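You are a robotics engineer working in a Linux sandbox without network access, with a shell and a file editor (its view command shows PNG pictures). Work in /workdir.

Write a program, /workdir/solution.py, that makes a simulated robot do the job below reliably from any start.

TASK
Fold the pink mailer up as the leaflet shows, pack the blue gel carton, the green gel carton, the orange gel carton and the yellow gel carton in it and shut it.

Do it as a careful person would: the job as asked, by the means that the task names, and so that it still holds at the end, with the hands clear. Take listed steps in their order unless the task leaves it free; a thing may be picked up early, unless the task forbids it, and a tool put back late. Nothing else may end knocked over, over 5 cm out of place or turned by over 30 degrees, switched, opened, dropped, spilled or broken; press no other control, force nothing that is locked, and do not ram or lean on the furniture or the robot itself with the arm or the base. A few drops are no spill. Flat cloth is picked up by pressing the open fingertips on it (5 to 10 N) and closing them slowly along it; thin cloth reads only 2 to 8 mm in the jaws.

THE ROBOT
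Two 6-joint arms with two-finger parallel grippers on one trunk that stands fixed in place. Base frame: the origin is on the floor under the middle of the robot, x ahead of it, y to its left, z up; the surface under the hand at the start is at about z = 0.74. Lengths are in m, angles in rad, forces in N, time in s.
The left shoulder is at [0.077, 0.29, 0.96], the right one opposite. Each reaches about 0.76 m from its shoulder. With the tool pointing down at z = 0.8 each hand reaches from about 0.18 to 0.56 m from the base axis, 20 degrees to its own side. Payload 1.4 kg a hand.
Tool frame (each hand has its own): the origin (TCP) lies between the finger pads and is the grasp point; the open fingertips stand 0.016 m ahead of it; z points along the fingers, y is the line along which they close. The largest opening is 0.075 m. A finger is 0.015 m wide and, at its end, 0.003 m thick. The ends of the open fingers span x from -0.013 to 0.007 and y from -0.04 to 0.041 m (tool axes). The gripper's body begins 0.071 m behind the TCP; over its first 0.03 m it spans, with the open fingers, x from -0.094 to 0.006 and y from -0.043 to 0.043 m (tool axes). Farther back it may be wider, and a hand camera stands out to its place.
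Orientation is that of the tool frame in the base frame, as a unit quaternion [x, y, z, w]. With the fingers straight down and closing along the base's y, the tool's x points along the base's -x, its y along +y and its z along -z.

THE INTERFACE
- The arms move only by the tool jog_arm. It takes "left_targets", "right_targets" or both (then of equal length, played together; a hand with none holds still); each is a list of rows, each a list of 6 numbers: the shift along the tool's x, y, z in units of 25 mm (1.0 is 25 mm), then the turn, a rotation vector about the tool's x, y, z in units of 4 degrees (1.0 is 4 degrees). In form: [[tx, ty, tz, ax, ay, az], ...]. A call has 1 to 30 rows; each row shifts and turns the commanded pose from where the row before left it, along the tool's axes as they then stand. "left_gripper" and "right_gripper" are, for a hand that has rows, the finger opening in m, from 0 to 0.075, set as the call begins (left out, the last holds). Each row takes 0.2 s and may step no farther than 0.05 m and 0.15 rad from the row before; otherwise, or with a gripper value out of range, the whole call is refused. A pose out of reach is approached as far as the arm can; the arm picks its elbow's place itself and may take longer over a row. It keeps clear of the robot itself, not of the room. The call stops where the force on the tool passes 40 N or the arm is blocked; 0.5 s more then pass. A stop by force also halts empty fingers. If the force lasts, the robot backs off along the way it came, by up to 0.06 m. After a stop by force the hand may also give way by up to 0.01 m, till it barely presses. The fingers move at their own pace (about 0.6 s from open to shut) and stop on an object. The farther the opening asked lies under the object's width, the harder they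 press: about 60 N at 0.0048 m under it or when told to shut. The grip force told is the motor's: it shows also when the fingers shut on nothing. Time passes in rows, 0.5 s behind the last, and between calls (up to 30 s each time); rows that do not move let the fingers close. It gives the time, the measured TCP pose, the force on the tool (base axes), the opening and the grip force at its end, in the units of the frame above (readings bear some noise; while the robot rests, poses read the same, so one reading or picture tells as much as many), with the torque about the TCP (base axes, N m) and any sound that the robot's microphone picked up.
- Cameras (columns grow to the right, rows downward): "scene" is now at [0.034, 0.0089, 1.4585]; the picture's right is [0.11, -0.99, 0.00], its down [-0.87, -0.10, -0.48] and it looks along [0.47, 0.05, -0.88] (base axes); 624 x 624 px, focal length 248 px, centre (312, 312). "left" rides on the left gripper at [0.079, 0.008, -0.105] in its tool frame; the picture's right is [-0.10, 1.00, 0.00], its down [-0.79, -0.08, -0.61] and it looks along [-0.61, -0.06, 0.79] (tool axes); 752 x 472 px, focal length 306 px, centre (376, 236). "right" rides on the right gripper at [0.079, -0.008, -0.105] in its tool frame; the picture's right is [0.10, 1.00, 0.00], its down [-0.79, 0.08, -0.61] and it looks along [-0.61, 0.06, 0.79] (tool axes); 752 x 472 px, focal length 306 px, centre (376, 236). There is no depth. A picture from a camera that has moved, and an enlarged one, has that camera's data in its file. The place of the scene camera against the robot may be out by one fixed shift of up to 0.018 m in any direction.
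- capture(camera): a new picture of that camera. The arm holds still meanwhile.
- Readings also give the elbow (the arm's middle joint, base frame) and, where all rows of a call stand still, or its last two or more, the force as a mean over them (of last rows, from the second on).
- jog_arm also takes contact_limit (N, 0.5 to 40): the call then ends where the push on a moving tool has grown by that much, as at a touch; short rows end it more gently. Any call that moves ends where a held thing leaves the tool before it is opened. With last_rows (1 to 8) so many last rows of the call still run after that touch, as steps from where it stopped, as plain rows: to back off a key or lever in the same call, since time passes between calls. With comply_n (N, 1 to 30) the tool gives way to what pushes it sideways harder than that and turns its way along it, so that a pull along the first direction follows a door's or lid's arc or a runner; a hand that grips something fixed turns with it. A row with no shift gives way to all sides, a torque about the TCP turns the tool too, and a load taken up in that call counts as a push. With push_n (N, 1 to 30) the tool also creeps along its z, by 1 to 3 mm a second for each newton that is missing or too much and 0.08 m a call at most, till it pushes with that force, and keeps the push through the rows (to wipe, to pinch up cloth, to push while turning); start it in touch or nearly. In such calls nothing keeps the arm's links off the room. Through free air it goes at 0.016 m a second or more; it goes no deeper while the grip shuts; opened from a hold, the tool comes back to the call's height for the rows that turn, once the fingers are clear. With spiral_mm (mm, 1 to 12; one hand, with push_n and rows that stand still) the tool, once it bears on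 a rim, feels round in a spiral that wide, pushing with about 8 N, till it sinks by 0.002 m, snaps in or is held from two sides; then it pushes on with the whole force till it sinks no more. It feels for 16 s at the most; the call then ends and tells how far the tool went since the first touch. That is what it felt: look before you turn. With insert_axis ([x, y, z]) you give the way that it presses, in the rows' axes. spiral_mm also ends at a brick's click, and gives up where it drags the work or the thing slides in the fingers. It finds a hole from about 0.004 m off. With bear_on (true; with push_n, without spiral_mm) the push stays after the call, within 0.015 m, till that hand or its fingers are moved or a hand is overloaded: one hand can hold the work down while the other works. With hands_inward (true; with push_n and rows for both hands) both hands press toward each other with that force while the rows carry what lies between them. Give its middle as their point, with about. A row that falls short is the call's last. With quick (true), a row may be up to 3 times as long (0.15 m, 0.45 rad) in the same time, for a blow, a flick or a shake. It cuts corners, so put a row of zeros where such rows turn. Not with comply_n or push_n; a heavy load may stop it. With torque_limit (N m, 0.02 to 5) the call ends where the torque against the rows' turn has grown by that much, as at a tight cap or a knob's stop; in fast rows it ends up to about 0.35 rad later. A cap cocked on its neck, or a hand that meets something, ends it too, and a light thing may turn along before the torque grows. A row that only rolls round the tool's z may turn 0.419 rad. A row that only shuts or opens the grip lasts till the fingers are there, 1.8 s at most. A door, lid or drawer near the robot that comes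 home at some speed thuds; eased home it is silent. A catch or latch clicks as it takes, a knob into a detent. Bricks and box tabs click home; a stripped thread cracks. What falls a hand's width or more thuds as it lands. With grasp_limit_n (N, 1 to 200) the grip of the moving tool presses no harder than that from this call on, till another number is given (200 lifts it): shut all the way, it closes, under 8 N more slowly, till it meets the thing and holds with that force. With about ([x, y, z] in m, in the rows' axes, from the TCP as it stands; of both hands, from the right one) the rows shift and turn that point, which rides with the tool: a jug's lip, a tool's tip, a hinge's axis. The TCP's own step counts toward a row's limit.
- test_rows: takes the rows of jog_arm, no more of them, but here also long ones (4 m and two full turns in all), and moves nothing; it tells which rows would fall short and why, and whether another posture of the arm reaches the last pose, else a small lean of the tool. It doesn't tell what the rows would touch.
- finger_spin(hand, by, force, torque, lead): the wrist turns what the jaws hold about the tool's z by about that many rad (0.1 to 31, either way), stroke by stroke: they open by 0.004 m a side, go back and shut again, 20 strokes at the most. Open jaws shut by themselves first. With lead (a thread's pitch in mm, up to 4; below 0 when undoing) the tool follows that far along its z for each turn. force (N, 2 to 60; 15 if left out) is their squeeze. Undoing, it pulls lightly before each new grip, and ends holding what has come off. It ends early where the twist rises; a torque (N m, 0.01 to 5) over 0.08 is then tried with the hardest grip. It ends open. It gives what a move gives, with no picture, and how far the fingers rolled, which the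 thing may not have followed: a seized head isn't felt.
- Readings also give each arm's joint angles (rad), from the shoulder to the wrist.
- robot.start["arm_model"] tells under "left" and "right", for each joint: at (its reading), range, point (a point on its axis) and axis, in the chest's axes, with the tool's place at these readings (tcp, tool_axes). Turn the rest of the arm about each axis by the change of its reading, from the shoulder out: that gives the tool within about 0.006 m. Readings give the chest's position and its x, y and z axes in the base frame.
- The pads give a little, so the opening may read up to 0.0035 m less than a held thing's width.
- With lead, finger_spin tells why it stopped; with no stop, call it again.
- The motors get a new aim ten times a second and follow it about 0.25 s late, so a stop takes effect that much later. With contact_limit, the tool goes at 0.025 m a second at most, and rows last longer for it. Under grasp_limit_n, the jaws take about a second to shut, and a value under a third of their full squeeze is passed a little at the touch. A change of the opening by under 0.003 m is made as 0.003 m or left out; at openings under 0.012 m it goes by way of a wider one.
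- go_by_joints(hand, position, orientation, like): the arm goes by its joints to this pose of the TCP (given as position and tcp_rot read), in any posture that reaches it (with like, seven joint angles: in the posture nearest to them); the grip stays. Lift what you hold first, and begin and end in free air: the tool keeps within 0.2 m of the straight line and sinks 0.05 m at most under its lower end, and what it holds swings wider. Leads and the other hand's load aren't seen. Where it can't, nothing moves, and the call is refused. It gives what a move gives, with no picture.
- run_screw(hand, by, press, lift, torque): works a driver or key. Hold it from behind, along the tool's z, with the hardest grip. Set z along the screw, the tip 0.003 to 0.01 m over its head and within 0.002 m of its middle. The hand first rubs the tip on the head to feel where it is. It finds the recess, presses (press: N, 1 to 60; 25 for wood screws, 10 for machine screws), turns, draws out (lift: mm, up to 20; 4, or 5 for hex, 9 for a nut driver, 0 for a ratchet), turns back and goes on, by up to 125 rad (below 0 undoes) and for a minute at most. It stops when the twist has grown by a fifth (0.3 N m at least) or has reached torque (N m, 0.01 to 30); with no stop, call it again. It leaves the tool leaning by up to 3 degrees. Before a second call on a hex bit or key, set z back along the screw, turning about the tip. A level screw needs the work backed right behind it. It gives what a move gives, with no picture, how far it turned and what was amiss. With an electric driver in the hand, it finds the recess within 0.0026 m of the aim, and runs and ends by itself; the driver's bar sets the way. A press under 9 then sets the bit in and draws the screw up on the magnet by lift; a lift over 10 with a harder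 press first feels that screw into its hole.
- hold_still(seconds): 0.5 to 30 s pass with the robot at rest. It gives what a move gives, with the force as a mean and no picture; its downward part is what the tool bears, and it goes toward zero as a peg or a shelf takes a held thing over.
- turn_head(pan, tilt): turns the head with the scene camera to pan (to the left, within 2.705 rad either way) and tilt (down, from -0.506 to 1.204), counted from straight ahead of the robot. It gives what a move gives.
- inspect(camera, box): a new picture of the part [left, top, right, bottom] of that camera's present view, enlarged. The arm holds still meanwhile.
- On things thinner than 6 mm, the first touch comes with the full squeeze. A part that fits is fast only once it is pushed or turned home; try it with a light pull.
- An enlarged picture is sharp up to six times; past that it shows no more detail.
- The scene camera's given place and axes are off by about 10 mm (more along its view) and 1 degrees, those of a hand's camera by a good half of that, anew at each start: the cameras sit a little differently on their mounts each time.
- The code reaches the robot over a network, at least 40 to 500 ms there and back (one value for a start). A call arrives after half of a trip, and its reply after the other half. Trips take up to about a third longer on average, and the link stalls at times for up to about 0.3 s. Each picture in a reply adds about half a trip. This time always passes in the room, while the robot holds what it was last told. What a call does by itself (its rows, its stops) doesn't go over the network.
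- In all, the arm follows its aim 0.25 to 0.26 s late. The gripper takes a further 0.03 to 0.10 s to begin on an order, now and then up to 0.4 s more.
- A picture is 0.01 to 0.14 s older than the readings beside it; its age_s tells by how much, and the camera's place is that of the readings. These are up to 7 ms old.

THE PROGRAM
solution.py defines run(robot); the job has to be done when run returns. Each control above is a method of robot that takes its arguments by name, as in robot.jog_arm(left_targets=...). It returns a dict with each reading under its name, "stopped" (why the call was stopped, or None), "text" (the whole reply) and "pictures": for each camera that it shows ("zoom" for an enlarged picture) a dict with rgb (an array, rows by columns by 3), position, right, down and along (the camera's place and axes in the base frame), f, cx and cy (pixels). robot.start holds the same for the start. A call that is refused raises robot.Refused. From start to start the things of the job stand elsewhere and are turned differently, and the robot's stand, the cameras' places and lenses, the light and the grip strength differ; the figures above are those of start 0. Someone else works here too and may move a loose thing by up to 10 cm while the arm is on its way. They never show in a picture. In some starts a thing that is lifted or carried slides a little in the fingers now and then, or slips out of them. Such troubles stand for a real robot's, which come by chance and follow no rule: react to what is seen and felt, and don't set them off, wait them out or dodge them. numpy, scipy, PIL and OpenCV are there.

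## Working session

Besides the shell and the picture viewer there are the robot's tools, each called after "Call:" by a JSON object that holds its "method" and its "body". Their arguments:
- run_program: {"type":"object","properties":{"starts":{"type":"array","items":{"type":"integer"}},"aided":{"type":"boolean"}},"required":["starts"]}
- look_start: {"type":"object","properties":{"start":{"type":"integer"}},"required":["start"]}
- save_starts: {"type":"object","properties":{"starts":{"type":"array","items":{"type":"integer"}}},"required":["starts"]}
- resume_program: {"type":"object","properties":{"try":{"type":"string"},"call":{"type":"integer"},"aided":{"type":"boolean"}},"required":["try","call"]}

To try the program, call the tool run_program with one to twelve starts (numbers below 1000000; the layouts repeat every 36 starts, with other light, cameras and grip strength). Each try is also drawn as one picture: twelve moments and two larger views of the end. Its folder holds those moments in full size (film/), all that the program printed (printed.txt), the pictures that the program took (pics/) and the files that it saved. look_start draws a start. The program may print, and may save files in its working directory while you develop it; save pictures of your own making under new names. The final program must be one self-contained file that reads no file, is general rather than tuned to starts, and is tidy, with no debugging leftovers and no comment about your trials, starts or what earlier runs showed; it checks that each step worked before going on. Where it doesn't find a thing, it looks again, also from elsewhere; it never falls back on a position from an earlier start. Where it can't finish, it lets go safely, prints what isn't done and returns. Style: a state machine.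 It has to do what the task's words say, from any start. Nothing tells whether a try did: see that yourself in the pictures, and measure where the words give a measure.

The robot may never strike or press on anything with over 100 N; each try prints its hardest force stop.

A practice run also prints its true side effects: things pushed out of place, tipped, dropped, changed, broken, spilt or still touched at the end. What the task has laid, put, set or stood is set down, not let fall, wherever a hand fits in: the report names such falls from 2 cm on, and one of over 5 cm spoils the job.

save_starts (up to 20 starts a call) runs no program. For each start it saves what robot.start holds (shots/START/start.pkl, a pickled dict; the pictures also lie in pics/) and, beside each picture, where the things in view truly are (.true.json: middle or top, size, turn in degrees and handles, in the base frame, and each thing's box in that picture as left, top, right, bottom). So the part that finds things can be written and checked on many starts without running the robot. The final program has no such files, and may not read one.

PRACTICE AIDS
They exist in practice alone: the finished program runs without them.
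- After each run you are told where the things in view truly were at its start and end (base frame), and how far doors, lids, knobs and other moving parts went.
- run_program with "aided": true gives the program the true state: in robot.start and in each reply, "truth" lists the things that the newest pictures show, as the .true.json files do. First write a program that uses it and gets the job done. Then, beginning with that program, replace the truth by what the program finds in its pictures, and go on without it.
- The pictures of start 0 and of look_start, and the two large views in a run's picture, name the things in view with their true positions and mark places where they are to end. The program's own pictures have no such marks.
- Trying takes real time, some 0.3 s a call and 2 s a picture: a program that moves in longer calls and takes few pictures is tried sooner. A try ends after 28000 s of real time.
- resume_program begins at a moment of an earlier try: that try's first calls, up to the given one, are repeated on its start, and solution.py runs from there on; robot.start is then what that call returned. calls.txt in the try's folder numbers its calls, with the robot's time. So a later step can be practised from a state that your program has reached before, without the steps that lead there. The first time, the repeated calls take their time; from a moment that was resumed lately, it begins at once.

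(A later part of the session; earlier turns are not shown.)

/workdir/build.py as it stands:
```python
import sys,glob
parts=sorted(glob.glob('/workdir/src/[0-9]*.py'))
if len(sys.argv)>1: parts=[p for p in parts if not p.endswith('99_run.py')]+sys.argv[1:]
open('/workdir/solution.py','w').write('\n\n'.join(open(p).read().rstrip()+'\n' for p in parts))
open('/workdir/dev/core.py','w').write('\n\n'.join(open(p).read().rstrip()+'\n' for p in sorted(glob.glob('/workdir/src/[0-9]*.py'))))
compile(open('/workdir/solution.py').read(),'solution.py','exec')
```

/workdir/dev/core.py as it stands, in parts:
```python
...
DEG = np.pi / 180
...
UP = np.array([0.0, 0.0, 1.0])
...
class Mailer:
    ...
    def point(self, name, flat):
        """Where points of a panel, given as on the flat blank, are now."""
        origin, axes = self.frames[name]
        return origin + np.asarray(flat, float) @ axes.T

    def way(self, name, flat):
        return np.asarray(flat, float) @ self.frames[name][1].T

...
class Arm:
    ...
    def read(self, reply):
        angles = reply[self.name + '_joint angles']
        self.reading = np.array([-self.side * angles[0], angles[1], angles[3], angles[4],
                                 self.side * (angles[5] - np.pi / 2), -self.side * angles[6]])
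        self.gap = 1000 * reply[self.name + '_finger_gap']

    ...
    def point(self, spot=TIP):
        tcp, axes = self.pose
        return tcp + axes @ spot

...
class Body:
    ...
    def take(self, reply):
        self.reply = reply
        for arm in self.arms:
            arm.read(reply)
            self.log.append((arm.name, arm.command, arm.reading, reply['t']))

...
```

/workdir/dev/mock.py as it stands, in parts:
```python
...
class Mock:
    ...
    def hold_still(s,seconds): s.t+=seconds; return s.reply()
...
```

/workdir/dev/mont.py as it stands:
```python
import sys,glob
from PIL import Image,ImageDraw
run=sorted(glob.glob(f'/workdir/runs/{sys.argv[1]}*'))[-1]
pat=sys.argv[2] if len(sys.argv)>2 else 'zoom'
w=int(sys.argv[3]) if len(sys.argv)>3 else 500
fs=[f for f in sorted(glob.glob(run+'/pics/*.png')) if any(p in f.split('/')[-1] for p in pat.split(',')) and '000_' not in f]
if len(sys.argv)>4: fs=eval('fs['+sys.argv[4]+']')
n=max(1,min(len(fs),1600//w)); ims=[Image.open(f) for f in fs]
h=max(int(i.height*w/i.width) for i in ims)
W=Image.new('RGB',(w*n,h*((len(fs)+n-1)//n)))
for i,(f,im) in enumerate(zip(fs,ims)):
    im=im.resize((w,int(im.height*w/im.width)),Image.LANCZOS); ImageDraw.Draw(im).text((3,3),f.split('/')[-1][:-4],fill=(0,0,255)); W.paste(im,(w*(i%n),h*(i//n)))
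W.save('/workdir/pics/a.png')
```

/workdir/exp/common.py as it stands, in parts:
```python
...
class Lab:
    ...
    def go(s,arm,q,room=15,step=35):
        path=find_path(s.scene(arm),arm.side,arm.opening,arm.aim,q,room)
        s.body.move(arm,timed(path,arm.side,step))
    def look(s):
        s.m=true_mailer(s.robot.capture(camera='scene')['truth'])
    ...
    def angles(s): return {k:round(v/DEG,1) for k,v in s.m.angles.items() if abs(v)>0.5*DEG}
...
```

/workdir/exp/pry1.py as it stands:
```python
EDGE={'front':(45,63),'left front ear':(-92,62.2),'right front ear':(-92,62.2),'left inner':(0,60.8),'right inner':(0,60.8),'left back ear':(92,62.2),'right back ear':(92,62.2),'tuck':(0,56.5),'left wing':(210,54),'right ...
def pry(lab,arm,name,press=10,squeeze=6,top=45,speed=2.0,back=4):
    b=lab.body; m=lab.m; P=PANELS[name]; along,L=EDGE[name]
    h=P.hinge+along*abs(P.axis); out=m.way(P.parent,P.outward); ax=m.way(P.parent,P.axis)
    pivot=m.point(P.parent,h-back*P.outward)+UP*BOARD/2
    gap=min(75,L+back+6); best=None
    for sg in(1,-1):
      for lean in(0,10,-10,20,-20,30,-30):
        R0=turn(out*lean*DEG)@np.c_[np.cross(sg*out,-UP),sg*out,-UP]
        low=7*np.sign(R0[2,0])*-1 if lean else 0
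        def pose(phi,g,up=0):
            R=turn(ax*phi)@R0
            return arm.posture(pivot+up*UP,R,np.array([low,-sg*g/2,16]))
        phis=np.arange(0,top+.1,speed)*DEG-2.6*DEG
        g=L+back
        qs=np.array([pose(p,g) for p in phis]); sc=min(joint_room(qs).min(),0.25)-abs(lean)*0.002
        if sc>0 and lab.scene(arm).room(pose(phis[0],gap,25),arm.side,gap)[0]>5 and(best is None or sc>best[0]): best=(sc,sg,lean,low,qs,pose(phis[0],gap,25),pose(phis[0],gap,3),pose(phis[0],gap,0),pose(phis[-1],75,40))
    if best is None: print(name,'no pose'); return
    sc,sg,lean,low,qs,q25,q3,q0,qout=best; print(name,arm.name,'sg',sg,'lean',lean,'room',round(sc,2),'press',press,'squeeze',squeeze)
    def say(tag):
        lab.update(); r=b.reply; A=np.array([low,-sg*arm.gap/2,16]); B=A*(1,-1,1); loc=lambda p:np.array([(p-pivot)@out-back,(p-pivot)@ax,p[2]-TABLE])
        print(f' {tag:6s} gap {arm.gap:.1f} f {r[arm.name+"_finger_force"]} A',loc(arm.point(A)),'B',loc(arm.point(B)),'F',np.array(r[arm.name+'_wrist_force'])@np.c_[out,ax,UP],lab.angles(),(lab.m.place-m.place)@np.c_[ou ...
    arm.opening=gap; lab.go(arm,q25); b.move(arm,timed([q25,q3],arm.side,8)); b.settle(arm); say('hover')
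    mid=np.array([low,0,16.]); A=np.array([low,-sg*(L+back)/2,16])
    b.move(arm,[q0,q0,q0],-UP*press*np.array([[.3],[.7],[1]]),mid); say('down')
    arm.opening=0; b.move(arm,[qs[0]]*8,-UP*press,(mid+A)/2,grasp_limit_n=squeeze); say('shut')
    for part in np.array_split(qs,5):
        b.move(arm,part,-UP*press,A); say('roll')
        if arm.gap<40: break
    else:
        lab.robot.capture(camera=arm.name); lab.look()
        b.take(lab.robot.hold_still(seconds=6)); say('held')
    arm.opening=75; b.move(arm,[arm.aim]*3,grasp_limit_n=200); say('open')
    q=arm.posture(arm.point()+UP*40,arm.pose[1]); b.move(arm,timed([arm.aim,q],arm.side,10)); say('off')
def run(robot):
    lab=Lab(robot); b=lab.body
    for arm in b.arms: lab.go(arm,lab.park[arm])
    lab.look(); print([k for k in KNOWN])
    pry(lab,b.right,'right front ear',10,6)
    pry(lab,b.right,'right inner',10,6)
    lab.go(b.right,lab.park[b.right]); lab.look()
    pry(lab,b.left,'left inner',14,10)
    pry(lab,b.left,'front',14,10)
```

Call:
{"method": "run_program", "body": {"starts": [7], "aided": true}}

```text
start 7: the program crashed; ended at 83 s after 42 calls; force stops 0; side effects: box left roll is still touched; picture: runs/019_start7/film.png
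truly, at the start (base frame, m): pink mailer middle [0.402, -0.069, 0.741], turned -71.0 degrees; blue gel carton middle [0.419, -0.454, 0.766], turned -90.0 degrees; pink mailer inside top [0.406, -0.068, 0.743], turned -71.0 degrees; green gel carton middle [0.489, -0.457, 0.766], turned -95.0 degrees; orange gel carton middle [0.559, -0.461, 0.766], turned -92.0 degrees; yellow gel carton middle [0.629, -0.465, 0.766], turned -96.0 degrees; pink mailer front wall middle [0.309, -0.1, 0.741], turned to 0.0 degrees (shut 90.0, open 0.0); pink mailer left front ear middle [0.267, 0.028, 0.741], turned to -0.0 degrees (shut 90.0, open 0.0); pink mailer left outer wall middle [0.357, 0.064, 0.741], turned to 0.0 degrees (shut 90.0, open 0.0); pink mailer left wall top middle [0.346, 0.097, 0.741], turned to 0.0 degrees (shut 90.0, open 0.0); pink mailer left inner wall middle [0.335, 0.129, 0.741], turned to 0.0 degrees (shut 90.0, open 0.0); pink mailer right front ear middle [0.353, -0.227, 0.741], turned to -0.0 degrees (shut 90.0, open 0.0); pink mailer back wall middle [0.495, -0.038, 0.741], turned to -0.0 degrees (shut 90.0, open 0.0); pink mailer left back ear middle [0.451, 0.09, 0.741], turned to 0.0 degrees (shut 90.0, open 0.0); pink mailer right outer wall middle [0.446, -0.202, 0.741], turned to 0.0 degrees (shut 90.0, open 0.0); pink mailer right wall top middle [0.458, -0.235, 0.741], turned to 0.0 degrees (shut 90.0, open 0.0)
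truly, at the end (base frame, m): pink mailer middle [0.4, -0.067, 0.742], turned -72.0 degrees; blue gel carton middle [0.419, -0.454, 0.766], turned -90.0 degrees; pink mailer inside top [0.404, -0.066, 0.743], turned -72.0 degrees; green gel carton middle [0.489, -0.457, 0.766], turned -95.0 degrees; orange gel carton middle [0.559, -0.461, 0.766], turned -92.0 degrees; yellow gel carton middle [0.629, -0.465, 0.766], turned -96.0 degrees; pink mailer left inner wall middle [0.336, 0.132, 0.742], turned to 0.0 degrees (shut 90.0, open 0.0); pink mailer left wall top middle [0.346, 0.099, 0.741], turned to -0.0 degrees (shut 90.0, open 0.0); pink mailer left outer wall middle [0.357, 0.066, 0.742], turned to -0.0 degrees (shut 90.0, open 0.0); pink mailer left front ear middle [0.267, 0.032, 0.742], turned to 0.0 degrees (shut 90.0, open 0.0); pink mailer left back ear middle [0.451, 0.091, 0.742], turned to 0.0 degrees (shut 90.0, open 0.0); pink mailer left lid wing middle [0.55, 0.108, 0.742], turned to 0.0 degrees (shut 90.0, open 0.0); pink mailer front wall middle [0.307, -0.097, 0.742], turned to 0.0 degrees (shut 90.0, open 0.0); pink mailer back wall middle [0.493, -0.037, 0.742], turned to -0.0 degrees (shut 90.0, open 0.0); pink mailer lid middle [0.585, -0.007, 0.742], turned to 0.0 degrees (shut 90.0, open 0.0); pink mailer right outer wall middle [0.443, -0.2, 0.742], turned to 0.1 degrees (shut 90.0, open 0.0)
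truly, parts that move: pink mailer front wall turns from 90 (shut) to 0 (open) degrees: 0 at the start, 0 to 0 on the way, 0 at the end; pink mailer left front ear turns from 90 (shut) to 0 (open) degrees: -0 at the start, -0 to -0 on the way, 0 at the end; pink mailer left outer wall turns from 90 (shut) to 0 (open) degrees: 0 at the start, 0 to 0 on the way, -0 at the end; pink mailer left wall top turns from 90 (shut) to 0 (open) degrees: 0 at the start, 0 to 0 on the way, -0 at the end; pink mailer left inner wall turns from 90 (shut) to 0 (open) degrees: 0 at the start, 0 to 0 on the way, 0 at the end; pink mailer right front ear turns from 90 (shut) to 0 (open) degrees: -0 at the start, -0 to 19 on the way, 4.3 at the end; pink mailer back wall turns from 90 (shut) to 0 (open) degrees: -0 at the start, -0 to -0 on the way, -0 at the end; pink mailer left back ear turns from 90 (shut) to 0 (open) degrees: 0 at the start, 0 to 0 on the way, 0 at the end
 3.2 5. ] {'right front ear': 4.3, 'right top': -0.7, 'right inner': 1.2} [4.7 0.9]
 open   gap 74.5 f 0.0 A [4.9 0.5 6.7] B [63.8 -0.4 52.3] F [2.5 1.2 2.6] {'right front ear': 4.3, 'right top': -0.9, 'right inner': 0.9} [-0.2  0.4]
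 off    gap 74.9 f 0.1 A [ 4.1  2.3 44.2] B [63.6  0.9 89.7] F [ 0.8  5.3 -0.9] {'right front ear': 4.3, 'right top': -0.9, 'right inner': 0.9} [-0.4  0.2]
left inner left sg 1 lean -30 room 0.19 press 14 squeeze 10
 hover  gap 71.1 f 0.1 A [-2.2 -0.8  5.4] B [68.9 -0.8  2.7] F [ 0.2 -0.4 -1.9] {'right front ear': 4.3, 'right top': -0.9, 'right inner': 0.9} [0. 0.]
Traceback (most recent call last):
  File "solution.py", line 624, in run
    pry(lab,b.left,'left inner',14,10)
    ~~~^^^^^^^^^^^^^^^^^^^^^^^^^^^^^^^
  File "solution.py", line 607, in pry
    b.move(arm,[q0,q0,q0],-UP*press*np.array([[.3],[.7],[1]]),mid); say('down')
    ~~~~~~^^^^^^^^^^^^^^^^^^^^^^^^^^^^^^^^^^^^^^^^^^^^^^^^^^^^^^^^
  File "solution.py", line 492, in move
    self.send({arm: arm.commands(np.atleast_2d(path), force, spot)}, **options)
    ~~~~~~~~~^^^^^^^^^^^^^^^^^^^^^^^^^^^^^^^^^^^^^^^^^^^^^^^^^^^^^^^^^^^^^^^^^^
  File "solution.py", line 525, in send
    raise Trouble(f"the arm was stopped: {self.reply['stopped'] or self.reply['text']}")
<run_path>.Trouble: the arm was stopped: t: 83.1
left_position: [0.3308, 0.1337, 0.7585]
left_tcp_rot: [-0.157, 0.952, 0.033, 0.26]
left_wrist_force: [0.0, 0.7, 13.6]
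left_ft_torque: [0.31, 0.26, 0.03]
left_finger_gap: 0.0711
left_finger_force: 0.1
left_joint angles: [0.668, 0.4, 0.0, 2.388, 0.028, 1.998, 0.923]
left_elbow: [0.156, 0.2239, 1.203]
left hand out of reach, approached as far as the arm can: row 3 (row 3: the arm would meet the robot's body; short by 0.013 m and 0.052 rad)
right_position: [0.1588, -0.5461, 0.9798]
right_tcp_rot: [0.56, 0.828, 0.002, 0.035]
right_wrist_force: [-0.2, -2.7, 0.6]
right_ft_torque: [-0.08, 0.02, 0.0]
right_finger_gap: 0.0749
right_finger_force: 0.1
right_joint angles: [-1.213, 0.089, 0.0, 1.726, 1.272, 1.525, -0.023]
right_elbow: [0.0751, -0.341, 1.223]
left joints allow a turn about the tool's z of: [0.0, -1.047]
chest position: [-0.0001, -0.0, 0.9601]
chest axes: [[1.0, 0.0, 0.0002], [0.0, 1.0, 0.0001], [-0.0002, -0.0001, 1.0]]
head pan, tilt: [-0.4, 1.002]
```

```bash
cd /workdir && cut -c1-190 runs/019_start7/printed.txt | head -30; python3 dev/mont.py 019 right 750
```

```text
['pink mailer', 'blue gel carton', 'pink mailer inside', 'green gel carton', 'orange gel carton', 'yellow gel carton', 'pink mailer front wall', 'pink mailer left front ear', 'pink mailer le
right front ear right sg -1 lean 0 room 0.25 press 10 squeeze 6
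 hover  gap 71.8 f 0.0 A [-4.9  0.5  5.6] B [66.8  0.2  2.4] F [ 0.8 -1.   1.2] {} [0. 0.]
 down   gap 71.8 f 0.0 A [-3.8 -0.6  3.4] B [67.9 -0.5  0.3] F [-0.9  0.8 13.9] {} [0. 0.]
 shut   gap 65.7 f 8.3 A [-1.7 -0.6  3.3] B [64.  -0.8  0.8] F [ 1.3  0.1 10.6] {} [0.8 0.2]
 roll   gap 65.4 f 6.4 A [-2.1 -0.8  4. ] B [63.  -0.9 10.4] F [ 1.  -4.6  9.9] {'right front ear': 8.4} [0.8 0.3]
 roll   gap 65.0 f 4.8 A [-3.1 -0.7  4.1] B [59.6 -0.7 21.3] F [ 0.9 -1.7 10.9] {'right front ear': 19.0} [0.8 0.3]
 roll   gap 50.2 f 0.1 A [ 0.8 -1.1  4.3] B [46.4 -1.1 25.4] F [ 1.6  4.2 10.8] {'right front ear': 2.4} [-0.8 -0.1]
 roll   gap 14.4 f 0.1 A [11.1 -1.7  6.4] B [23.4 -1.4 13.9] F [0.6 1.3 2.9] {'right front ear': 2.9} [2.4 1. ]
 open   gap 74.5 f 0.0 A [7.1 2.3 6. ] B [66.1  0.9 51.4] F [ 1.2 -2.2  1.1] {} [-1.7  1.1]
 off    gap 74.9 f 0.0 A [ 8.9  3.4 45.9] B [68.4  1.8 91.4] F [ 0.9  3.8 -2.2] {'right front ear': 4.3} [-2.2  1. ]
right inner right sg -1 lean 0 room 0.25 press 10 squeeze 6
 hover  gap 71.1 f 0.0 A [-5.6  1.2  5.7] B [65.4  1.2  2.4] F [-1.8  5.3  1.6] {'right front ear': 4.3} [0. 0.]
 down   gap 70.7 f 0.0 A [-4.8  1.3  3. ] B [65.9  1.5  0.1] F [-1.8  5.8 11.8] {'right front ear': 4.3} [0. 0.]
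 shut   gap 66.1 f 3.3 A [-2.8 -0.2  3.4] B [63.3 -0.2  1. ] F [ 2.  -4.   8.6] {'right front ear': 4.3} [1. 0.]
 roll   gap 63.1 f 5.5 A [-0.3  0.1  4. ] B [62.5  0.1 10. ] F [ 2.9 -3.6  8.8] {'right front ear': 4.3, 'right top': 2.3, 'right inner': 5.6} [ 0.6 -0.1]
 roll   gap 63.1 f 4.4 A [-1.5 -0.7  4.9] B [59.4 -0.6 21.5] F [ 2.2 -6.1  9.4] {'right front ear': 4.3, 'right top': 7.1, 'right inner': 10.8} [ 0.6 -0.1]
 roll   gap 44.8 f 0.1 A [ 2.1 -0.4  4.8] B [42.6 -0.2 23.9] F [ 0.3  2.1 10.6] {'right front ear': 4.3, 'right inner': 1.3} [-0.5 -0.2]
 roll   gap 15.6 f 0.2 A [9.5 0.6 5.5] B [22.8  0.7 13.8] F [1.6 3.2 5. ] {'right front ear': 4.3, 'right top': -0.7, 'right inner': 1.2} [4.7 0.9]
 open   gap 74.5 f 0.0 A [4.9 0.5 6.7] B [63.8 -0.4 52.3] F [2.5 1.2 2.6] {'right front ear': 4.3, 'right top': -0.9, 'right inner': 0.9} [-0.2  0.4]
 off    gap 74.9 f 0.1 A [ 4.1  2.3 44.2] B [63.6  0.9 89.7] F [ 0.8  5.3 -0.9] {'right front ear': 4.3, 'right top': -0.9, 'right inner': 0.9} [-0.4  0.2]
left inner left sg 1 lean -30 room 0.19 press 14 squeeze 10
 hover  gap 71.1 f 0.1 A [-2.2 -0.8  5.4] B [68.9 -0.8  2.7] F [ 0.2 -0.4 -1.9] {'right front ear': 4.3, 'right top': -0.9, 'right inner': 0.9} [0. 0.]
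Traceback (most recent call last):
  File "solution.py", line 624, in run
    pry(lab,b.left,'left inner',14,10)Traceback (most recent call last):
  File "/workdir/dev/mont.py", line 9, in <module>
    h=max(int(i.height*w/i.width) for i in ims)
ValueError: max() iterable argument is empty
```

```bash
cd /workdir && python3 - <<'EOF'
s=open('exp/pry1.py').read()
s=s.replace("speed=2.0,back=4):","speed=2.0,back=4,parts=5,dwell=0,leans=(0,10,-10,20,-20)):").replace("for lean in(0,10,-10,20,-20,30,-30)","for lean in leans")
s=s.replace("np.array_split(qs,5):","np.array_split(qs,parts):").replace("        if arm.gap<40: break","""        if arm.gap<52: break
        for k in range(dwell):
            b.take(lab.robot.hold_still(seconds=3)); say('dwell')
            if arm.gap<52: break""")
s=s.replace("print(f' {tag:6s}","""e=lab.m.point(name,h+L*P.outward); n=lab.m.way(name,UP); print(f' {tag:6s} over {(arm.point(B)-e)@n:.1f}""").replace("lab.angles(),","[round(lab.m.angles[k]/DEG,1) for k in(name,P.parent)],")
s=s.replace("say('open')","pass").replace("say('hover')","pass").replace("say('down')","pass")
s=s[:s.index("def run(")]
open('exp/pry.py','w').write(s)
EOF
cat > exp/pry2.py <<'EOF'
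def run(robot):
    lab=Lab(robot); b=lab.body
    for arm in b.arms: lab.go(arm,lab.park[arm])
    lab.look()
    pry(lab,b.right,'right front ear',10,6,top=12,parts=1,dwell=5)
    pry(lab,b.right,'right back ear',10,6,top=45,speed=6,parts=1)
    pry(lab,b.right,'right inner',20,12,top=40,speed=2,parts=8)
    pry(lab,b.right,'right front ear',10,6,top=45,parts=5)
    pry(lab,b.right,'front',20,12,top=40,speed=2,parts=8)
EOF
python3 build.py exp/common.py exp/pry.py exp/pry2.py && python3 dev/mock.py 7 | cut -c1-120 | grep -v "roll\|open\|off\|shut"
```

```text
right front ear right sg -1 lean 0 room 0.25 press 10 squeeze 6
right back ear right sg -1 lean 10 room 0.23 press 10 squeeze 6
right inner right sg -1 lean 0 room 0.25 press 20 squeeze 12
right front ear right sg -1 lean 0 room 0.25 press 10 squeeze 6
front right sg -1 lean -20 room 0.12 press 20 squeeze 12
start 7 sim 69 calls 39 cpu 0.2
```

Call:
{"method": "run_program", "body": {"starts": [7], "aided": true}}

```text
start 7: the program ran to its end; ended at 166 s after 79 calls; force stops 0; side effects: none; picture: runs/020_start7/film.png
truly, at the start (base frame, m): pink mailer middle [0.402, -0.069, 0.741], turned -71.0 degrees; blue gel carton middle [0.419, -0.454, 0.766], turned -90.0 degrees; pink mailer inside top [0.406, -0.068, 0.743], turned -71.0 degrees; green gel carton middle [0.489, -0.457, 0.766], turned -95.0 degrees; orange gel carton middle [0.559, -0.461, 0.766], turned -92.0 degrees; yellow gel carton middle [0.629, -0.465, 0.766], turned -96.0 degrees; pink mailer front wall middle [0.309, -0.1, 0.741], turned to 0.0 degrees (shut 90.0, open 0.0); pink mailer left front ear middle [0.267, 0.028, 0.741], turned to -0.0 degrees (shut 90.0, open 0.0); pink mailer left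 outer wall middle [0.357, 0.064, 0.741], turned to 0.0 degrees (shut 90.0, open 0.0); pink mailer left wall top middle [0.346, 0.097, 0.741], turned to 0.0 degrees (shut 90.0, open 0.0); pink mailer left inner wall middle [0.335, 0.129, 0.741], turned to 0.0 degrees (shut 90.0, open 0.0); pink mailer right front ear middle [0.353, -0.227, 0.741], turned to -0.0 degrees (shut 90.0, open 0.0); pink mailer back wall middle [0.495, -0.038, 0.741], turned to -0.0 degrees (shut 90.0, open 0.0); pink mailer left back ear middle [0.451, 0.09, 0.741], turned to 0.0 degrees (shut 90.0, open 0.0); pink mailer right outer wall middle [0.446, -0.202, 0.741], turned to 0.0 degrees (shut 90.0, open 0.0); pink mailer right wall top middle [0.458, -0.235, 0.741], turned to 0.0 degrees (shut 90.0, open 0.0)
truly, at the end (base frame, m): pink mailer middle [0.4, -0.069, 0.742], turned -72.0 degrees; blue gel carton middle [0.419, -0.454, 0.766], turned -90.0 degrees; pink mailer inside top [0.404, -0.068, 0.743], turned -72.0 degrees; green gel carton middle [0.489, -0.457, 0.766], turned -95.0 degrees; orange gel carton middle [0.559, -0.461, 0.766], turned -92.0 degrees; yellow gel carton middle [0.629, -0.465, 0.766], turned -96.0 degrees; pink mailer front wall middle [0.307, -0.1, 0.742], turned to 0.1 degrees (shut 90.0, open 0.0); pink mailer right front ear middle [0.35, -0.228, 0.742], turned to 0.0 degrees (shut 90.0, open 0.0); pink mailer right outer wall middle [0.443, -0.203, 0.742], turned to 0.0 degrees (shut 90.0, open 0.0); pink mailer right wall top middle [0.454, -0.236, 0.742], turned to 0.5 degrees (shut 90.0, open 0.0); pink mailer left front ear middle [0.266, 0.029, 0.742], turned to 0.0 degrees (shut 90.0, open 0.0); pink mailer right inner wall middle [0.464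, -0.267, 0.751], turned to 17.2 degrees (shut 90.0, open 0.0); pink mailer back wall middle [0.493, -0.039, 0.742], turned to -0.0 degrees (shut 90.0, open 0.0); pink mailer left outer wall middle [0.356, 0.064, 0.742], turned to 0.0 degrees (shut 90.0, open 0.0); pink mailer right back ear middle [0.534, -0.167, 0.744], turned to 4.2 degrees (shut 90.0, open 0.0); pink mailer left wall top middle [0.345, 0.097, 0.742], turned to 0.0 degrees (shut 90.0, open 0.0)
truly, parts that move: pink mailer front wall turns from 90 (shut) to 0 (open) degrees: 0 at the start, 0 to 10.2 on the way, 0.1 at the end; pink mailer left front ear turns from 90 (shut) to 0 (open) degrees: -0 at the start, -0 to -0 on the way, 0 at the end; pink mailer left outer wall turns from 90 (shut) to 0 (open) degrees: 0 at the start, 0 to 0 on the way, 0 at the end; pink mailer left wall top turns from 90 (shut) to 0 (open) degrees: 0 at the start, 0 to 0 on the way, 0 at the end; pink mailer left inner wall turns from 90 (shut) to 0 (open) degrees: 0 at the start, 0 to 0 on the way, 0 at the end; pink mailer right front ear turns from 90 (shut) to 0 (open) degrees: -0 at the start, -0 to 12.3 on the way, 0 at the end; pink mailer back wall turns from 90 (shut) to 0 (open) degrees: -0 at the start, -0 to -0 on the way, -0 at the end; pink mailer left back ear turns from 90 (shut) to 0 (open) degrees: 0 at the start, 0 to 0 on the way, 0 at the end
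 B [28.5 -0.7 25. ] F [0.2 1.9 9.6] [4.2, 0.0] [0. 0.]
 off    over 91.3 gap 74.9 f 0.1 A [ 2.8  1.1 46. ] B [57.7  0.3 97. ] F [-0.7 -5.  -2.6] [4.0, -0.0] [0.4 0.4]
right inner right sg -1 lean 0 room 0.25 press 20 squeeze 12
 shut   over -2.2 gap 66.9 f 13.1 A [-2.7  0.   1.8] B [64.2 -0.4 -0.5] F [ 2.8 -4.  18.8] [-0.0, 0.2] [1.5 0.2]
 roll   over -1.7 gap 66.5 f 12.5 A [-1.4  0.1  2.1] B [65.  -0.2  3.6] F [ 2.9 -2.5 19.4] [1.6, 1.9] [1.5 0.2]
 roll   over -1.7 gap 66.5 f 12.1 A [-2.5  0.   2.6] B [63.5 -0.2 11. ] F [ 3.8 -5.8 18.5] [5.1, 4.9] [1.5 0.2]
 roll   over -1.9 gap 66.1 f 10.4 A [-3.2 -0.6  2.8] B [61.1 -0.7 18. ] F [ 1.9 -2.1 18.9] [8.5, 8.1] [1.5 0.2]
 roll   over -2.0 gap 65.7 f 9.1 A [-4.5 -0.8  2.8] B [57.7 -1.  23.7] F [ 0.7 -4.9 19.4] [11.6, 10.9] [1.5 0.2]
 roll   over -2.2 gap 62.7 f 12.2 A [-2.8 -0.4  3. ] B [54.1 -0.5 29.3] F [ 1.2 -0.5 21.6] [21.6, 7.5] [ 0.6 -0.1]
 roll   over -2.3 gap 62.3 f 10.9 A [-3.9 -0.5  2.4] B [50.5 -0.6 32.8] F [ 1.   4.6 21.4] [26.7, 7.2] [ 0.6 -0.1]
 roll   over -2.3 gap 62.3 f 9.1 A [-4.2 -0.2  2.3] B [48.4 -0.3 35.7] F [ 2.3  2.7 20.7] [30.3, 7.1] [ 0.6 -0.1]
 roll   over -2.0 gap 61.9 f 8.4 A [-4.4 -0.8  2.6] B [45.4 -0.8 39.5] F [ 3.1  3.  19.8] [35.0, 6.9] [ 0.6 -0.1]
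 held   over -1.4 gap 61.6 f 7.2 A [-4.7 -1.   2.9] B [44.7 -1.1 39.6] F [ 1.4  1.8 20.9] [37.3, 4.7] [ 0.6 -0.1]
 off    over 67.7 gap 74.9 f 0.0 A [-3.   2.6 42.7] B [55.1  1.2 89.9] F [ 0.4 -0.6 -2.1] [17.2, 0.5] [ 0.6 -0.1]
right front ear right sg -1 lean 0 room 0.25 press 10 squeeze 6
 shut   over -0.2 gap 66.9 f 5.3 A [-2.  -0.1  3.8] B [64.9 -0.4  1.2] F [ 1.4 -0.1 10.5] [0.0, -0.0] [1.2 0.5]
 roll   over 7.6 gap 47.5 f 0.1 A [ 4.7 -0.4  4.1] B [52.  -0.3  9. ] F [ 0.4 -2.6  7.8] [0.0, -0.0] [1.4 0.6]
 off    over 52.7 gap 74.9 f 0.0 A [-5.1  1.  45.6] B [69.3  1.4 54.1] F [ 0.4 -2.2 -2.8] [0.0, -0.0] [-1.2  0.2]
front right sg -1 lean -20 room 0.12 press 20 squeeze 12
 shut   over -2.7 gap 62.3 f 11.3 A [ 2.1 -3.5  0.1] B [64.4 -3.4 -1.3] F [ 1.9  0.3 21.3] [0.0, 0.0] [ 0.7 -0.2]
 roll   over -2.9 gap 62.3 f 11.4 A [ 2.8 -2.5  0.1] B [65.  -2.5  2.6] F [ 2.9 -0.3 20.2] [3.7, 0.0] [ 0.7 -0.2]
 roll   over -3.1 gap 62.3 f 9.7 A [ 1.8 -2.2  0.5] B [63.5 -2.3  9.6] F [ 4.2 -3.1 21. ] [10.2, 0.0] [ 0.7 -0.2]
 roll   over 10.4 gap 46.4 f 0.0 A [ 3.3 -3.5  1.1] B [48.5 -3.1 11.9] F [-0.7  0.5 16.2] [0.1, 0.0] [ 1.8 -0.4]
 off    over 62.8 gap 74.9 f 0.0 A [ 2.1 -2.2 42.9] B [73.9 -1.2 64.3] F [-0.1  0.2 -2.3] [0.1, 0.0] [1.8 0.2]
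```

```bash
cd /workdir && cut -c1-170 $(ls -d runs/* | tail -1)/printed.txt | head -60
```

```text
right front ear right sg -1 lean 0 room 0.25 press 10 squeeze 6
 shut   over -0.2 gap 63.1 f 6.0 A [0.2 1.3 3.6] B [63.3  1.4  1.6] F [ 2.1 -0.6 10.7] [0.4, -0.0] [0.4 0.1]
 roll   over 0.6 gap 62.7 f 4.4 A [-0.7  0.7  4.8] B [61.2  0.8 15. ] F [ 2.8 -3.3  8.1] [12.0, -0.0] [0.4 0.1]
 dwell  over 0.5 gap 62.7 f 3.8 A [-0.7  0.7  4.8] B [61.2  0.8 15. ] F [ 1.7 -3.1  9.3] [12.1, -0.0] [0.4 0.1]
 dwell  over 0.4 gap 62.7 f 4.1 A [-0.3  1.1  4.6] B [61.5  1.2 14.9] F [ 1.  -1.7  8.5] [12.1, -0.0] [0.4 0.1]
 dwell  over 0.2 gap 62.7 f 4.6 A [-0.3  0.6  4.5] B [61.5  0.7 14.9] F [ 1.8 -1.3  7.5] [12.2, -0.0] [0.4 0.1]
 dwell  over 0.2 gap 62.7 f 4.0 A [-0.6  0.6  4.5] B [61.2  0.7 14.9] F [ 1.5 -2.5  8.5] [12.2, -0.0] [0.4 0.1]
 dwell  over 0.3 gap 62.7 f 4.1 A [-0.5  0.5  4.5] B [61.3  0.7 14.9] F [ 1.2 -1.3  8. ] [12.2, -0.0] [0.4 0.1]
 held   over -0.1 gap 62.7 f 3.9 A [-0.5  1.4  4.2] B [61.3  1.6 14.6] F [ 0.5 -1.7  8.8] [12.3, -0.0] [0.4 0.1]
 off    over 56.7 gap 74.9 f 0.1 A [ 0.4  0.8 43.7] B [73.9  1.  58.1] F [-0.6 -0.1 -2.2] [0.0, 0.0] [ 0.1 -0.1]
right back ear right sg -1 lean 10 room 0.23 press 10 squeeze 6
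 shut   over -0.6 gap 67.3 f 4.3 A [-2.5 -0.9  3. ] B [64.8 -1.   0.8] F [ 2.4 -5.  11.2] [-0.0, -0.0] [ 1.2 -0.5]
 roll   over 21.5 gap 32.3 f 0.2 A [ 3.3 -0.7  4.9] B [28.5 -0.7 25. ] F [0.2 1.9 9.6] [4.2, 0.0] [0. 0.]
 off    over 91.3 gap 74.9 f 0.1 A [ 2.8  1.1 46. ] B [57.7  0.3 97. ] F [-0.7 -5.  -2.6] [4.0, -0.0] [0.4 0.4]
right inner right sg -1 lean 0 room 0.25 press 20 squeeze 12
 shut   over -2.2 gap 66.9 f 13.1 A [-2.7  0.   1.8] B [64.2 -0.4 -0.5] F [ 2.8 -4.  18.8] [-0.0, 0.2] [1.5 0.2]
 roll   over -1.7 gap 66.5 f 12.5 A [-1.4  0.1  2.1] B [65.  -0.2  3.6] F [ 2.9 -2.5 19.4] [1.6, 1.9] [1.5 0.2]
 roll   over -1.7 gap 66.5 f 12.1 A [-2.5  0.   2.6] B [63.5 -0.2 11. ] F [ 3.8 -5.8 18.5] [5.1, 4.9] [1.5 0.2]
 roll   over -1.9 gap 66.1 f 10.4 A [-3.2 -0.6  2.8] B [61.1 -0.7 18. ] F [ 1.9 -2.1 18.9] [8.5, 8.1] [1.5 0.2]
 roll   over -2.0 gap 65.7 f 9.1 A [-4.5 -0.8  2.8] B [57.7 -1.  23.7] F [ 0.7 -4.9 19.4] [11.6, 10.9] [1.5 0.2]
 roll   over -2.2 gap 62.7 f 12.2 A [-2.8 -0.4  3. ] B [54.1 -0.5 29.3] F [ 1.2 -0.5 21.6] [21.6, 7.5] [ 0.6 -0.1]
 roll   over -2.3 gap 62.3 f 10.9 A [-3.9 -0.5  2.4] B [50.5 -0.6 32.8] F [ 1.   4.6 21.4] [26.7, 7.2] [ 0.6 -0.1]
 roll   over -2.3 gap 62.3 f 9.1 A [-4.2 -0.2  2.3] B [48.4 -0.3 35.7] F [ 2.3  2.7 20.7] [30.3, 7.1] [ 0.6 -0.1]
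 roll   over -2.0 gap 61.9 f 8.4 A [-4.4 -0.8  2.6] B [45.4 -0.8 39.5] F [ 3.1  3.  19.8] [35.0, 6.9] [ 0.6 -0.1]
 held   over -1.4 gap 61.6 f 7.2 A [-4.7 -1.   2.9] B [44.7 -1.1 39.6] F [ 1.4  1.8 20.9] [37.3, 4.7] [ 0.6 -0.1]
 off    over 67.7 gap 74.9 f 0.0 A [-3.   2.6 42.7] B [55.1  1.2 89.9] F [ 0.4 -0.6 -2.1] [17.2, 0.5] [ 0.6 -0.1]
right front ear right sg -1 lean 0 room 0.25 press 10 squeeze 6
 shut   over -0.2 gap 66.9 f 5.3 A [-2.  -0.1  3.8] B [64.9 -0.4  1.2] F [ 1.4 -0.1 10.5] [0.0, -0.0] [1.2 0.5]
 roll   over 7.6 gap 47.5 f 0.1 A [ 4.7 -0.4  4.1] B [52.  -0.3  9. ] F [ 0.4 -2.6  7.8] [0.0, -0.0] [1.4 0.6]
 off    over 52.7 gap 74.9 f 0.0 A [-5.1  1.  45.6] B [69.3  1.4 54.1] F [ 0.4 -2.2 -2.8] [0.0, -0.0] [-1.2  0.2]
front right sg -1 lean -20 room 0.12 press 20 squeeze 12
 shut   over -2.7 gap 62.3 f 11.3 A [ 2.1 -3.5  0.1] B [64.4 -3.4 -1.3] F [ 1.9  0.3 21.3] [0.0, 0.0] [ 0.7 -0.2]
 roll   over -2.9 gap 62.3 f 11.4 A [ 2.8 -2.5  0.1] B [65.  -2.5  2.6] F [ 2.9 -0.3 20.2] [3.7, 0.0] [ 0.7 -0.2]
 roll   over -3.1 gap 62.3 f 9.7 A [ 1.8 -2.2  0.5] B [63.5 -2.3  9.6] F [ 4.2 -3.1 21. ] [10.2, 0.0] [ 0.7 -0.2]
 roll   over 10.4 gap 46.4 f 0.0 A [ 3.3 -3.5  1.1] B [48.5 -3.1 11.9] F [-0.7  0.5 16.2] [0.1, 0.0] [ 1.8 -0.4]
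 off    over 62.8 gap 74.9 f 0.0 A [ 2.1 -2.2 42.9] B [73.9 -1.2 64.3] F [-0.1  0.2 -2.3] [0.1, 0.0] [1.8 0.2]
```

```bash
cd /workdir
cat topdown.py; cat tab.py | head -30; python3 tab.py 2>/dev/null | head -40
```

```text
import pickle,numpy as np,cv2
def top(p,x0=-0.1,x1=1.0,y0=-0.75,y1=0.75,s=300,z=0.74):
    H=int((x1-x0)*s);W=int((y1-y0)*s)
    X,Y=np.meshgrid(x1-np.arange(H)/s,y1-np.arange(W)/s,indexing='ij')
    P=np.stack([X,Y,np.full_like(X,z)],-1)-p['position']
    d=P@p['along']
    return cv2.remap(p['rgb'],(p['cx']+p['f']*(P@p['right'])/d).astype('f4'),(p['cy']+p['f']*(P@p['down'])/d).astype('f4'),cv2.INTER_LINEAR)
if __name__=='__main__':
  ims=[]
  for i in range(36):
    d=pickle.load(open(f'shots/{i}/start.pkl','rb'))
    im=top(d['pictures']['scene']).copy()
    f=lambda x,y:(int((0.75-y)*300),int((1.0-x)*300))
    for y in(0.3,-0.3):
        cv2.circle(im,f(0.06,y),4,(255,0,0),-1); cv2.circle(im,f(0.06,y),150,(255,0,0),1)
    cv2.drawMarker(im,f(0.35,0),(0,0,255)); cv2.putText(im,str(i),(5,25),0,0.8,(255,255,0),2)
    ims.append(im)
  for k in range(2):
    a=ims[18*k:18*k+18]+[ims[0]*0]*2
    cv2.imwrite(f'pics/top{k}.png',np.vstack([np.hstack(a[4*r:4*r+4]) for r in range(5)])[:,:,::-1])
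import json,pickle,numpy as np
for i in range(36):
    T={}
    for c in ['scene','left','right']:
        try:
            for t in json.load(open(f'shots/{i}/pics/000_{c}.true.json'))['things']: T[t['name']]=t
        except Exception as e: pass
    d=pickle.load(open(f'shots/{i}/start.pkl','rb'))
    m=T['pink mailer']
    c=np.array(m['centre'])
    bw=T.get('pink mailer back wall'); fw=T.get('pink mailer front wall')
    if bw: v=np.array(bw['centre'])-c
    else: v=c-np.array(fw['centre'])
    s=f"{i:2d} M {c[0]:.3f} {c[1]:.3f} {c[2]:.3f} sz{m['size']} back@{np.degrees(np.arctan2(v[1],v[0])):.0f} "
    for n in ['blue','green','orange','yellow']:
        t=T.get(n+' gel carton')
        if t: s+=f"{n[0]}({t['centre'][0]:.2f},{t['centre'][1]:.2f},{t['yaw']:.0f}) "
    s+=f"{t['size'] if t else ''} L{np.round(d['left_position'],2)} R{np.round(d['right_position'],2)} {d['chest position'][2]}"
    print(s)
 0 M 0.347 0.139 0.741 sz[0.216, 0.133, 0.003] back@77 b(0.67,-0.20,9) g(0.66,-0.12,4) o(0.65,-0.06,7) y(0.64,0.01,3) [0.085, 0.036, 0.036] L[0.3  0.14 0.98] R[ 0.35 -0.17  0.95] 0.96
 1 M 0.286 0.177 0.741 sz[0.216, 0.133, 0.003] back@41 b(0.57,-0.17,-18) g(0.60,-0.11,-23) o(0.62,-0.04,-20) y(0.65,0.02,-24) [0.085, 0.036, 0.036] L[0.3  0.15 1.01] R[ 0.31 -0.13  0.95] 0.9599
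 2 M 0.293 -0.092 0.741 sz[0.216, 0.133, 0.003] back@5 b(0.49,-0.43,-168) g(0.51,-0.49,-173) o(0.52,-0.56,-170) y(0.53,-0.63,-174) [0.085, 0.036, 0.036] L[ 0.28 -0.    0.95] R[ 0.16 -0.54  1.01] 0.96
 3 M 0.390 0.106 0.741 sz[0.216, 0.133, 0.003] back@13 b(0.64,-0.10,-144) g(0.67,-0.16,-149) o(0.71,-0.21,-146) y(0.75,-0.27,-150) [0.085, 0.036, 0.036] L[0.32 0.1  0.97] R[ 0.33 -0.22  0.99] 0.9599
 4 M 0.283 0.175 0.741 sz[0.216, 0.133, 0.003] back@45 b(0.66,0.06,-145) g(0.69,-0.00,-150) o(0.73,-0.06,-147) y(0.77,-0.12,-151) [0.085, 0.036, 0.036] L[0.29 0.16 0.98] R[ 0.28 -0.44  1.01] 0.9601
 5 M 0.312 0.097 0.741 sz[0.216, 0.133, 0.003] back@67 b(0.58,-0.22,-4) g(0.59,-0.15,-9) o(0.60,-0.08,-6) y(0.61,-0.01,-10) [0.085, 0.036, 0.036] L[0.32 0.1  0.98] R[ 0.34 -0.21  0.97] 0.9599
 6 M 0.337 0.169 0.741 sz[0.216, 0.133, 0.003] back@13 b(0.55,-0.03,-164) g(0.57,-0.10,-169) o(0.58,-0.17,-166) y(0.60,-0.24,-170) [0.085, 0.036, 0.036] L[0.31 0.11 0.95] R[ 0.32 -0.53  0.95] 0.9599
 7 M 0.402 -0.069 0.741 sz[0.216, 0.133, 0.003] back@18 b(0.42,-0.45,-90) g(0.49,-0.46,-95) o(0.56,-0.46,-92) y(0.63,-0.47,-96) [0.085, 0.036, 0.036] L[ 0.27 -0.05  0.96] R[ 0.16 -0.54  0.99] 0.9601
 8 M 0.376 0.012 0.741 sz[0.216, 0.133, 0.003] back@31 b(0.43,-0.32,-142) g(0.47,-0.38,-148) o(0.51,-0.44,-145) y(0.54,-0.49,-149) [0.085, 0.036, 0.036] L[ 0.27 -0.01  0.95] R[ 0.27 -0.4   1.03] 0.9599
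 9 M 0.357 0.334 0.741 sz[0.216, 0.133, 0.003] back@79 b(0.68,0.10,144) g(0.63,0.04,139) o(0.59,-0.01,142) y(0.55,-0.07,138) [0.085, 0.036, 0.036] L[0.36 0.35 0.95] R[ 0.38 -0.44  0.94] 0.9599
10 M 0.283 0.174 0.741 sz[0.216, 0.133, 0.003] back@72 b(0.73,0.07,146) g(0.68,0.02,141) o(0.64,-0.04,144) y(0.60,-0.09,140) [0.085, 0.036, 0.036] L[0.35 0.18 0.95] R[ 0.35 -0.48  0.95] 0.9599
11 M 0.316 0.192 0.741 sz[0.216, 0.133, 0.003] back@62 b(0.57,-0.18,-10) g(0.58,-0.11,-15) o(0.60,-0.04,-12) y(0.62,0.02,-16) [0.085, 0.036, 0.036] L[0.28 0.18 1.02] R[ 0.27 -0.45  0.97] 0.9599
12 M 0.347 0.083 0.741 sz[0.216, 0.133, 0.003] back@31 b(0.57,-0.14,-30) g(0.61,-0.08,-35) o(0.65,-0.03,-32) y(0.69,0.03,-36) [0.085, 0.036, 0.036] L[0.35 0.18 0.95] R[ 0.35 -0.17  0.95] 0.9601
13 M 0.304 0.177 0.741 sz[0.216, 0.133, 0.003] back@64 b(0.61,-0.24,9) g(0.61,-0.17,4) o(0.60,-0.10,7) y(0.59,-0.03,3) [0.085, 0.036, 0.036] L[0.32 0.11 0.99] R[ 0.3  -0.14  0.97] 0.96
14 M 0.267 0.203 0.741 sz[0.216, 0.133, 0.003] back@80 b(0.51,-0.04,-54) g(0.57,-0.01,-59) o(0.63,0.03,-56) y(0.69,0.07,-60) [0.085, 0.036, 0.036] L[0.29 0.17 0.98] R[ 0.32 -0.08  0.95] 0.96
15 M 0.351 0.223 0.741 sz[0.216, 0.133, 0.003] back@17 b(0.56,0.03,-136) g(0.60,-0.02,-141) o(0.65,-0.07,-138) y(0.70,-0.13,-142) [0.085, 0.036, 0.036] L[0.32 0.23 0.95] R[ 0.28 -0.43  0.97] 0.9601
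16 M 0.290 0.008 0.741 sz[0.216, 0.133, 0.003] back@1 b(0.25,-0.42,-84) g(0.32,-0.41,-89) o(0.39,-0.41,-86) y(0.46,-0.41,-90) [0.085, 0.036, 0.036] L[0.27 0.   0.95] R[ 0.16 -0.54  1.02] 0.96
17 M 0.324 0.141 0.741 sz[0.216, 0.133, 0.003] back@13 b(0.70,0.04,172) g(0.69,-0.03,167) o(0.67,-0.10,170) y(0.66,-0.17,166) [0.085, 0.036, 0.036] L[0.29 0.16 1.02] R[ 0.36 -0.16  0.96] 0.96
18 M 0.342 0.192 0.741 sz[0.216, 0.133, 0.003] back@50 b(0.71,-0.14,12) g(0.70,-0.07,7) o(0.69,-0.01,10) y(0.68,0.07,6) [0.085, 0.036, 0.036] L[0.36 0.17 0.95] R[ 0.32 -0.11  0.95] 0.9601
19 M 0.305 0.147 0.741 sz[0.216, 0.133, 0.003] back@55 b(0.72,-0.01,45) g(0.67,0.04,40) o(0.62,0.09,43) y(0.58,0.14,39) [0.085, 0.036, 0.036] L[0.33 0.22 0.98] R[ 0.36 -0.47  0.95] 0.9601
20 M 0.332 0.195 0.741 sz[0.216, 0.133, 0.003] back@45 b(0.74,0.06,126) g(0.68,0.03,121) o(0.62,-0.01,124) y(0.56,-0.05,120) [0.085, 0.036, 0.036] L[0.34 0.26 0.99] R[ 0.29 -0.43  0.97] 0.9602
21 M 0.365 0.185 0.741 sz[0.216, 0.133, 0.003] back@21 b(0.49,-0.11,-62) g(0.56,-0.08,-67) o(0.62,-0.05,-64) y(0.69,-0.02,-68) [0.085, 0.036, 0.036] L[0.28 0.18 1.01] R[ 0.32 -0.11  0.95] 0.9601
22 M 0.347 0.098 0.741 sz[0.216, 0.133, 0.003] back@21 b(0.67,0.00,-148) g(0.71,-0.06,-153) o(0.74,-0.12,-150) y(0.77,-0.18,-154) [0.085, 0.036, 0.036] L[0.31 0.11 0.95] R[ 0.32 -0.53  0.95] 0.96
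23 M 0.314 0.207 0.741 sz[0.216, 0.133, 0.003] back@53 b(0.58,0.04,-164) g(0.60,-0.03,-169) o(0.61,-0.10,-166) y(0.63,-0.17,-170) [0.085, 0.036, 0.036] L[0.32 0.22 0.95] R[ 0.28 -0.44  1.01] 0.9599
24 M 0.327 0.205 0.741 sz[0.216, 0.133, 0.003] back@78 b(0.69,0.07,154) g(0.65,0.01,149) o(0.62,-0.05,152) y(0.58,-0.11,148) [0.085, 0.036, 0.036] L[0.38 0.23 0.95] R[ 0.26 -0.09  1.02] 0.9601
25 M 0.364 0.073 0.741 sz[0.216, 0.133, 0.003] back@17 b(0.75,0.04,143) g(0.70,-0.01,138) o(0.66,-0.07,141) y(0.61,-0.12,137) [0.085, 0.036, 0.036] L[0.31 0.12 0.95] R[ 0.3  -0.15  1.02] 0.9601
26 M 0.355 0.173 0.741 sz[0.216, 0.133, 0.003] back@64 b(0.50,-0.14,-48) g(0.55,-0.09,-53) o(0.61,-0.05,-50) y(0.66,-0.00,-54) [0.085, 0.036, 0.036] L[0.3  0.14 0.99] R[ 0.34 -0.5   0.95] 0.9599
27 M 0.347 0.211 0.741 sz[0.216, 0.133, 0.003] back@6 b(0.49,-0.02,-66) g(0.56,0.01,-71) o(0.63,0.03,-68) y(0.69,0.06,-72) [0.085, 0.036, 0.036] L[0.32 0.23 1.  ] R[ 0.27 -0.07  1.  ] 0.96
28 M 0.330 0.154 0.741 sz[0.216, 0.133, 0.003] back@19 b(0.56,-0.11,-134) g(0.61,-0.16,-139) o(0.65,-0.21,-136) y(0.70,-0.26,-140) [0.085, 0.036, 0.036] L[0.31 0.12 0.98] R[ 0.31 -0.55  0.95] 0.96
29 M 0.281 0.217 0.741 sz[0.216, 0.133, 0.003] back@72 b(0.68,-0.11,78) g(0.61,-0.10,73) o(0.55,-0.08,76) y(0.48,-0.06,72) [0.085, 0.036, 0.036] L[0.35 0.18 0.95] R[ 0.28 -0.44  0.99] 0.9599
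30 M 0.259 0.226 0.741 sz[0.216, 0.133, 0.003] back@45 b(0.62,-0.08,94) g(0.55,-0.09,89) o(0.48,-0.09,92) y(0.41,-0.09,88) [0.085, 0.036, 0.036] L[0.28 0.18 1.  ] R[ 0.31 -0.13  0.99] 0.9602
31 M 0.378 0.004 0.741 sz[0.216, 0.133, 0.003] back@11 b(0.53,-0.51,33) g(0.49,-0.45,28) o(0.46,-0.39,31) y(0.42,-0.33,27) [0.085, 0.036, 0.036] L[ 0.27 -0.02  0.96] R[ 0.16 -0.54  1.01] 0.96
32 M 0.306 0.103 0.741 sz[0.216, 0.133, 0.003] back@32 b(0.55,-0.08,-47) g(0.61,-0.04,-52) o(0.66,0.01,-49) y(0.71,0.05,-53) [0.085, 0.036, 0.036] L[0.36 0.17 0.95] R[ 0.32 -0.11  0.95] 0.9599
33 M 0.334 0.172 0.741 sz[0.216, 0.133, 0.003] back@16 b(0.65,0.02,135) g(0.59,-0.03,130) o(0.54,-0.07,133) y(0.49,-0.12,129) [0.085, 0.036, 0.036] L[0.28 0.18 1.01] R[ 0.31 -0.12  0.98] 0.96
34 M 0.366 0.163 0.741 sz[0.216, 0.133, 0.003] back@74 b(0.68,0.01,146) g(0.64,-0.04,141) o(0.60,-0.10,144) y(0.55,-0.16,140) [0.085, 0.036, 0.036] L[0.31 0.12 0.95] R[ 0.32 -0.1   0.95] 0.96
35 M 0.298 0.206 0.741 sz[0.216, 0.133, 0.003] back@37 b(0.60,-0.01,-163) g(0.61,-0.08,-168) o(0.63,-0.15,-165) y(0.65,-0.22,-169) [0.085, 0.036, 0.036] L[0.35 0.19 0.95] R[ 0.34 -0.51  0.95] 0.96
```

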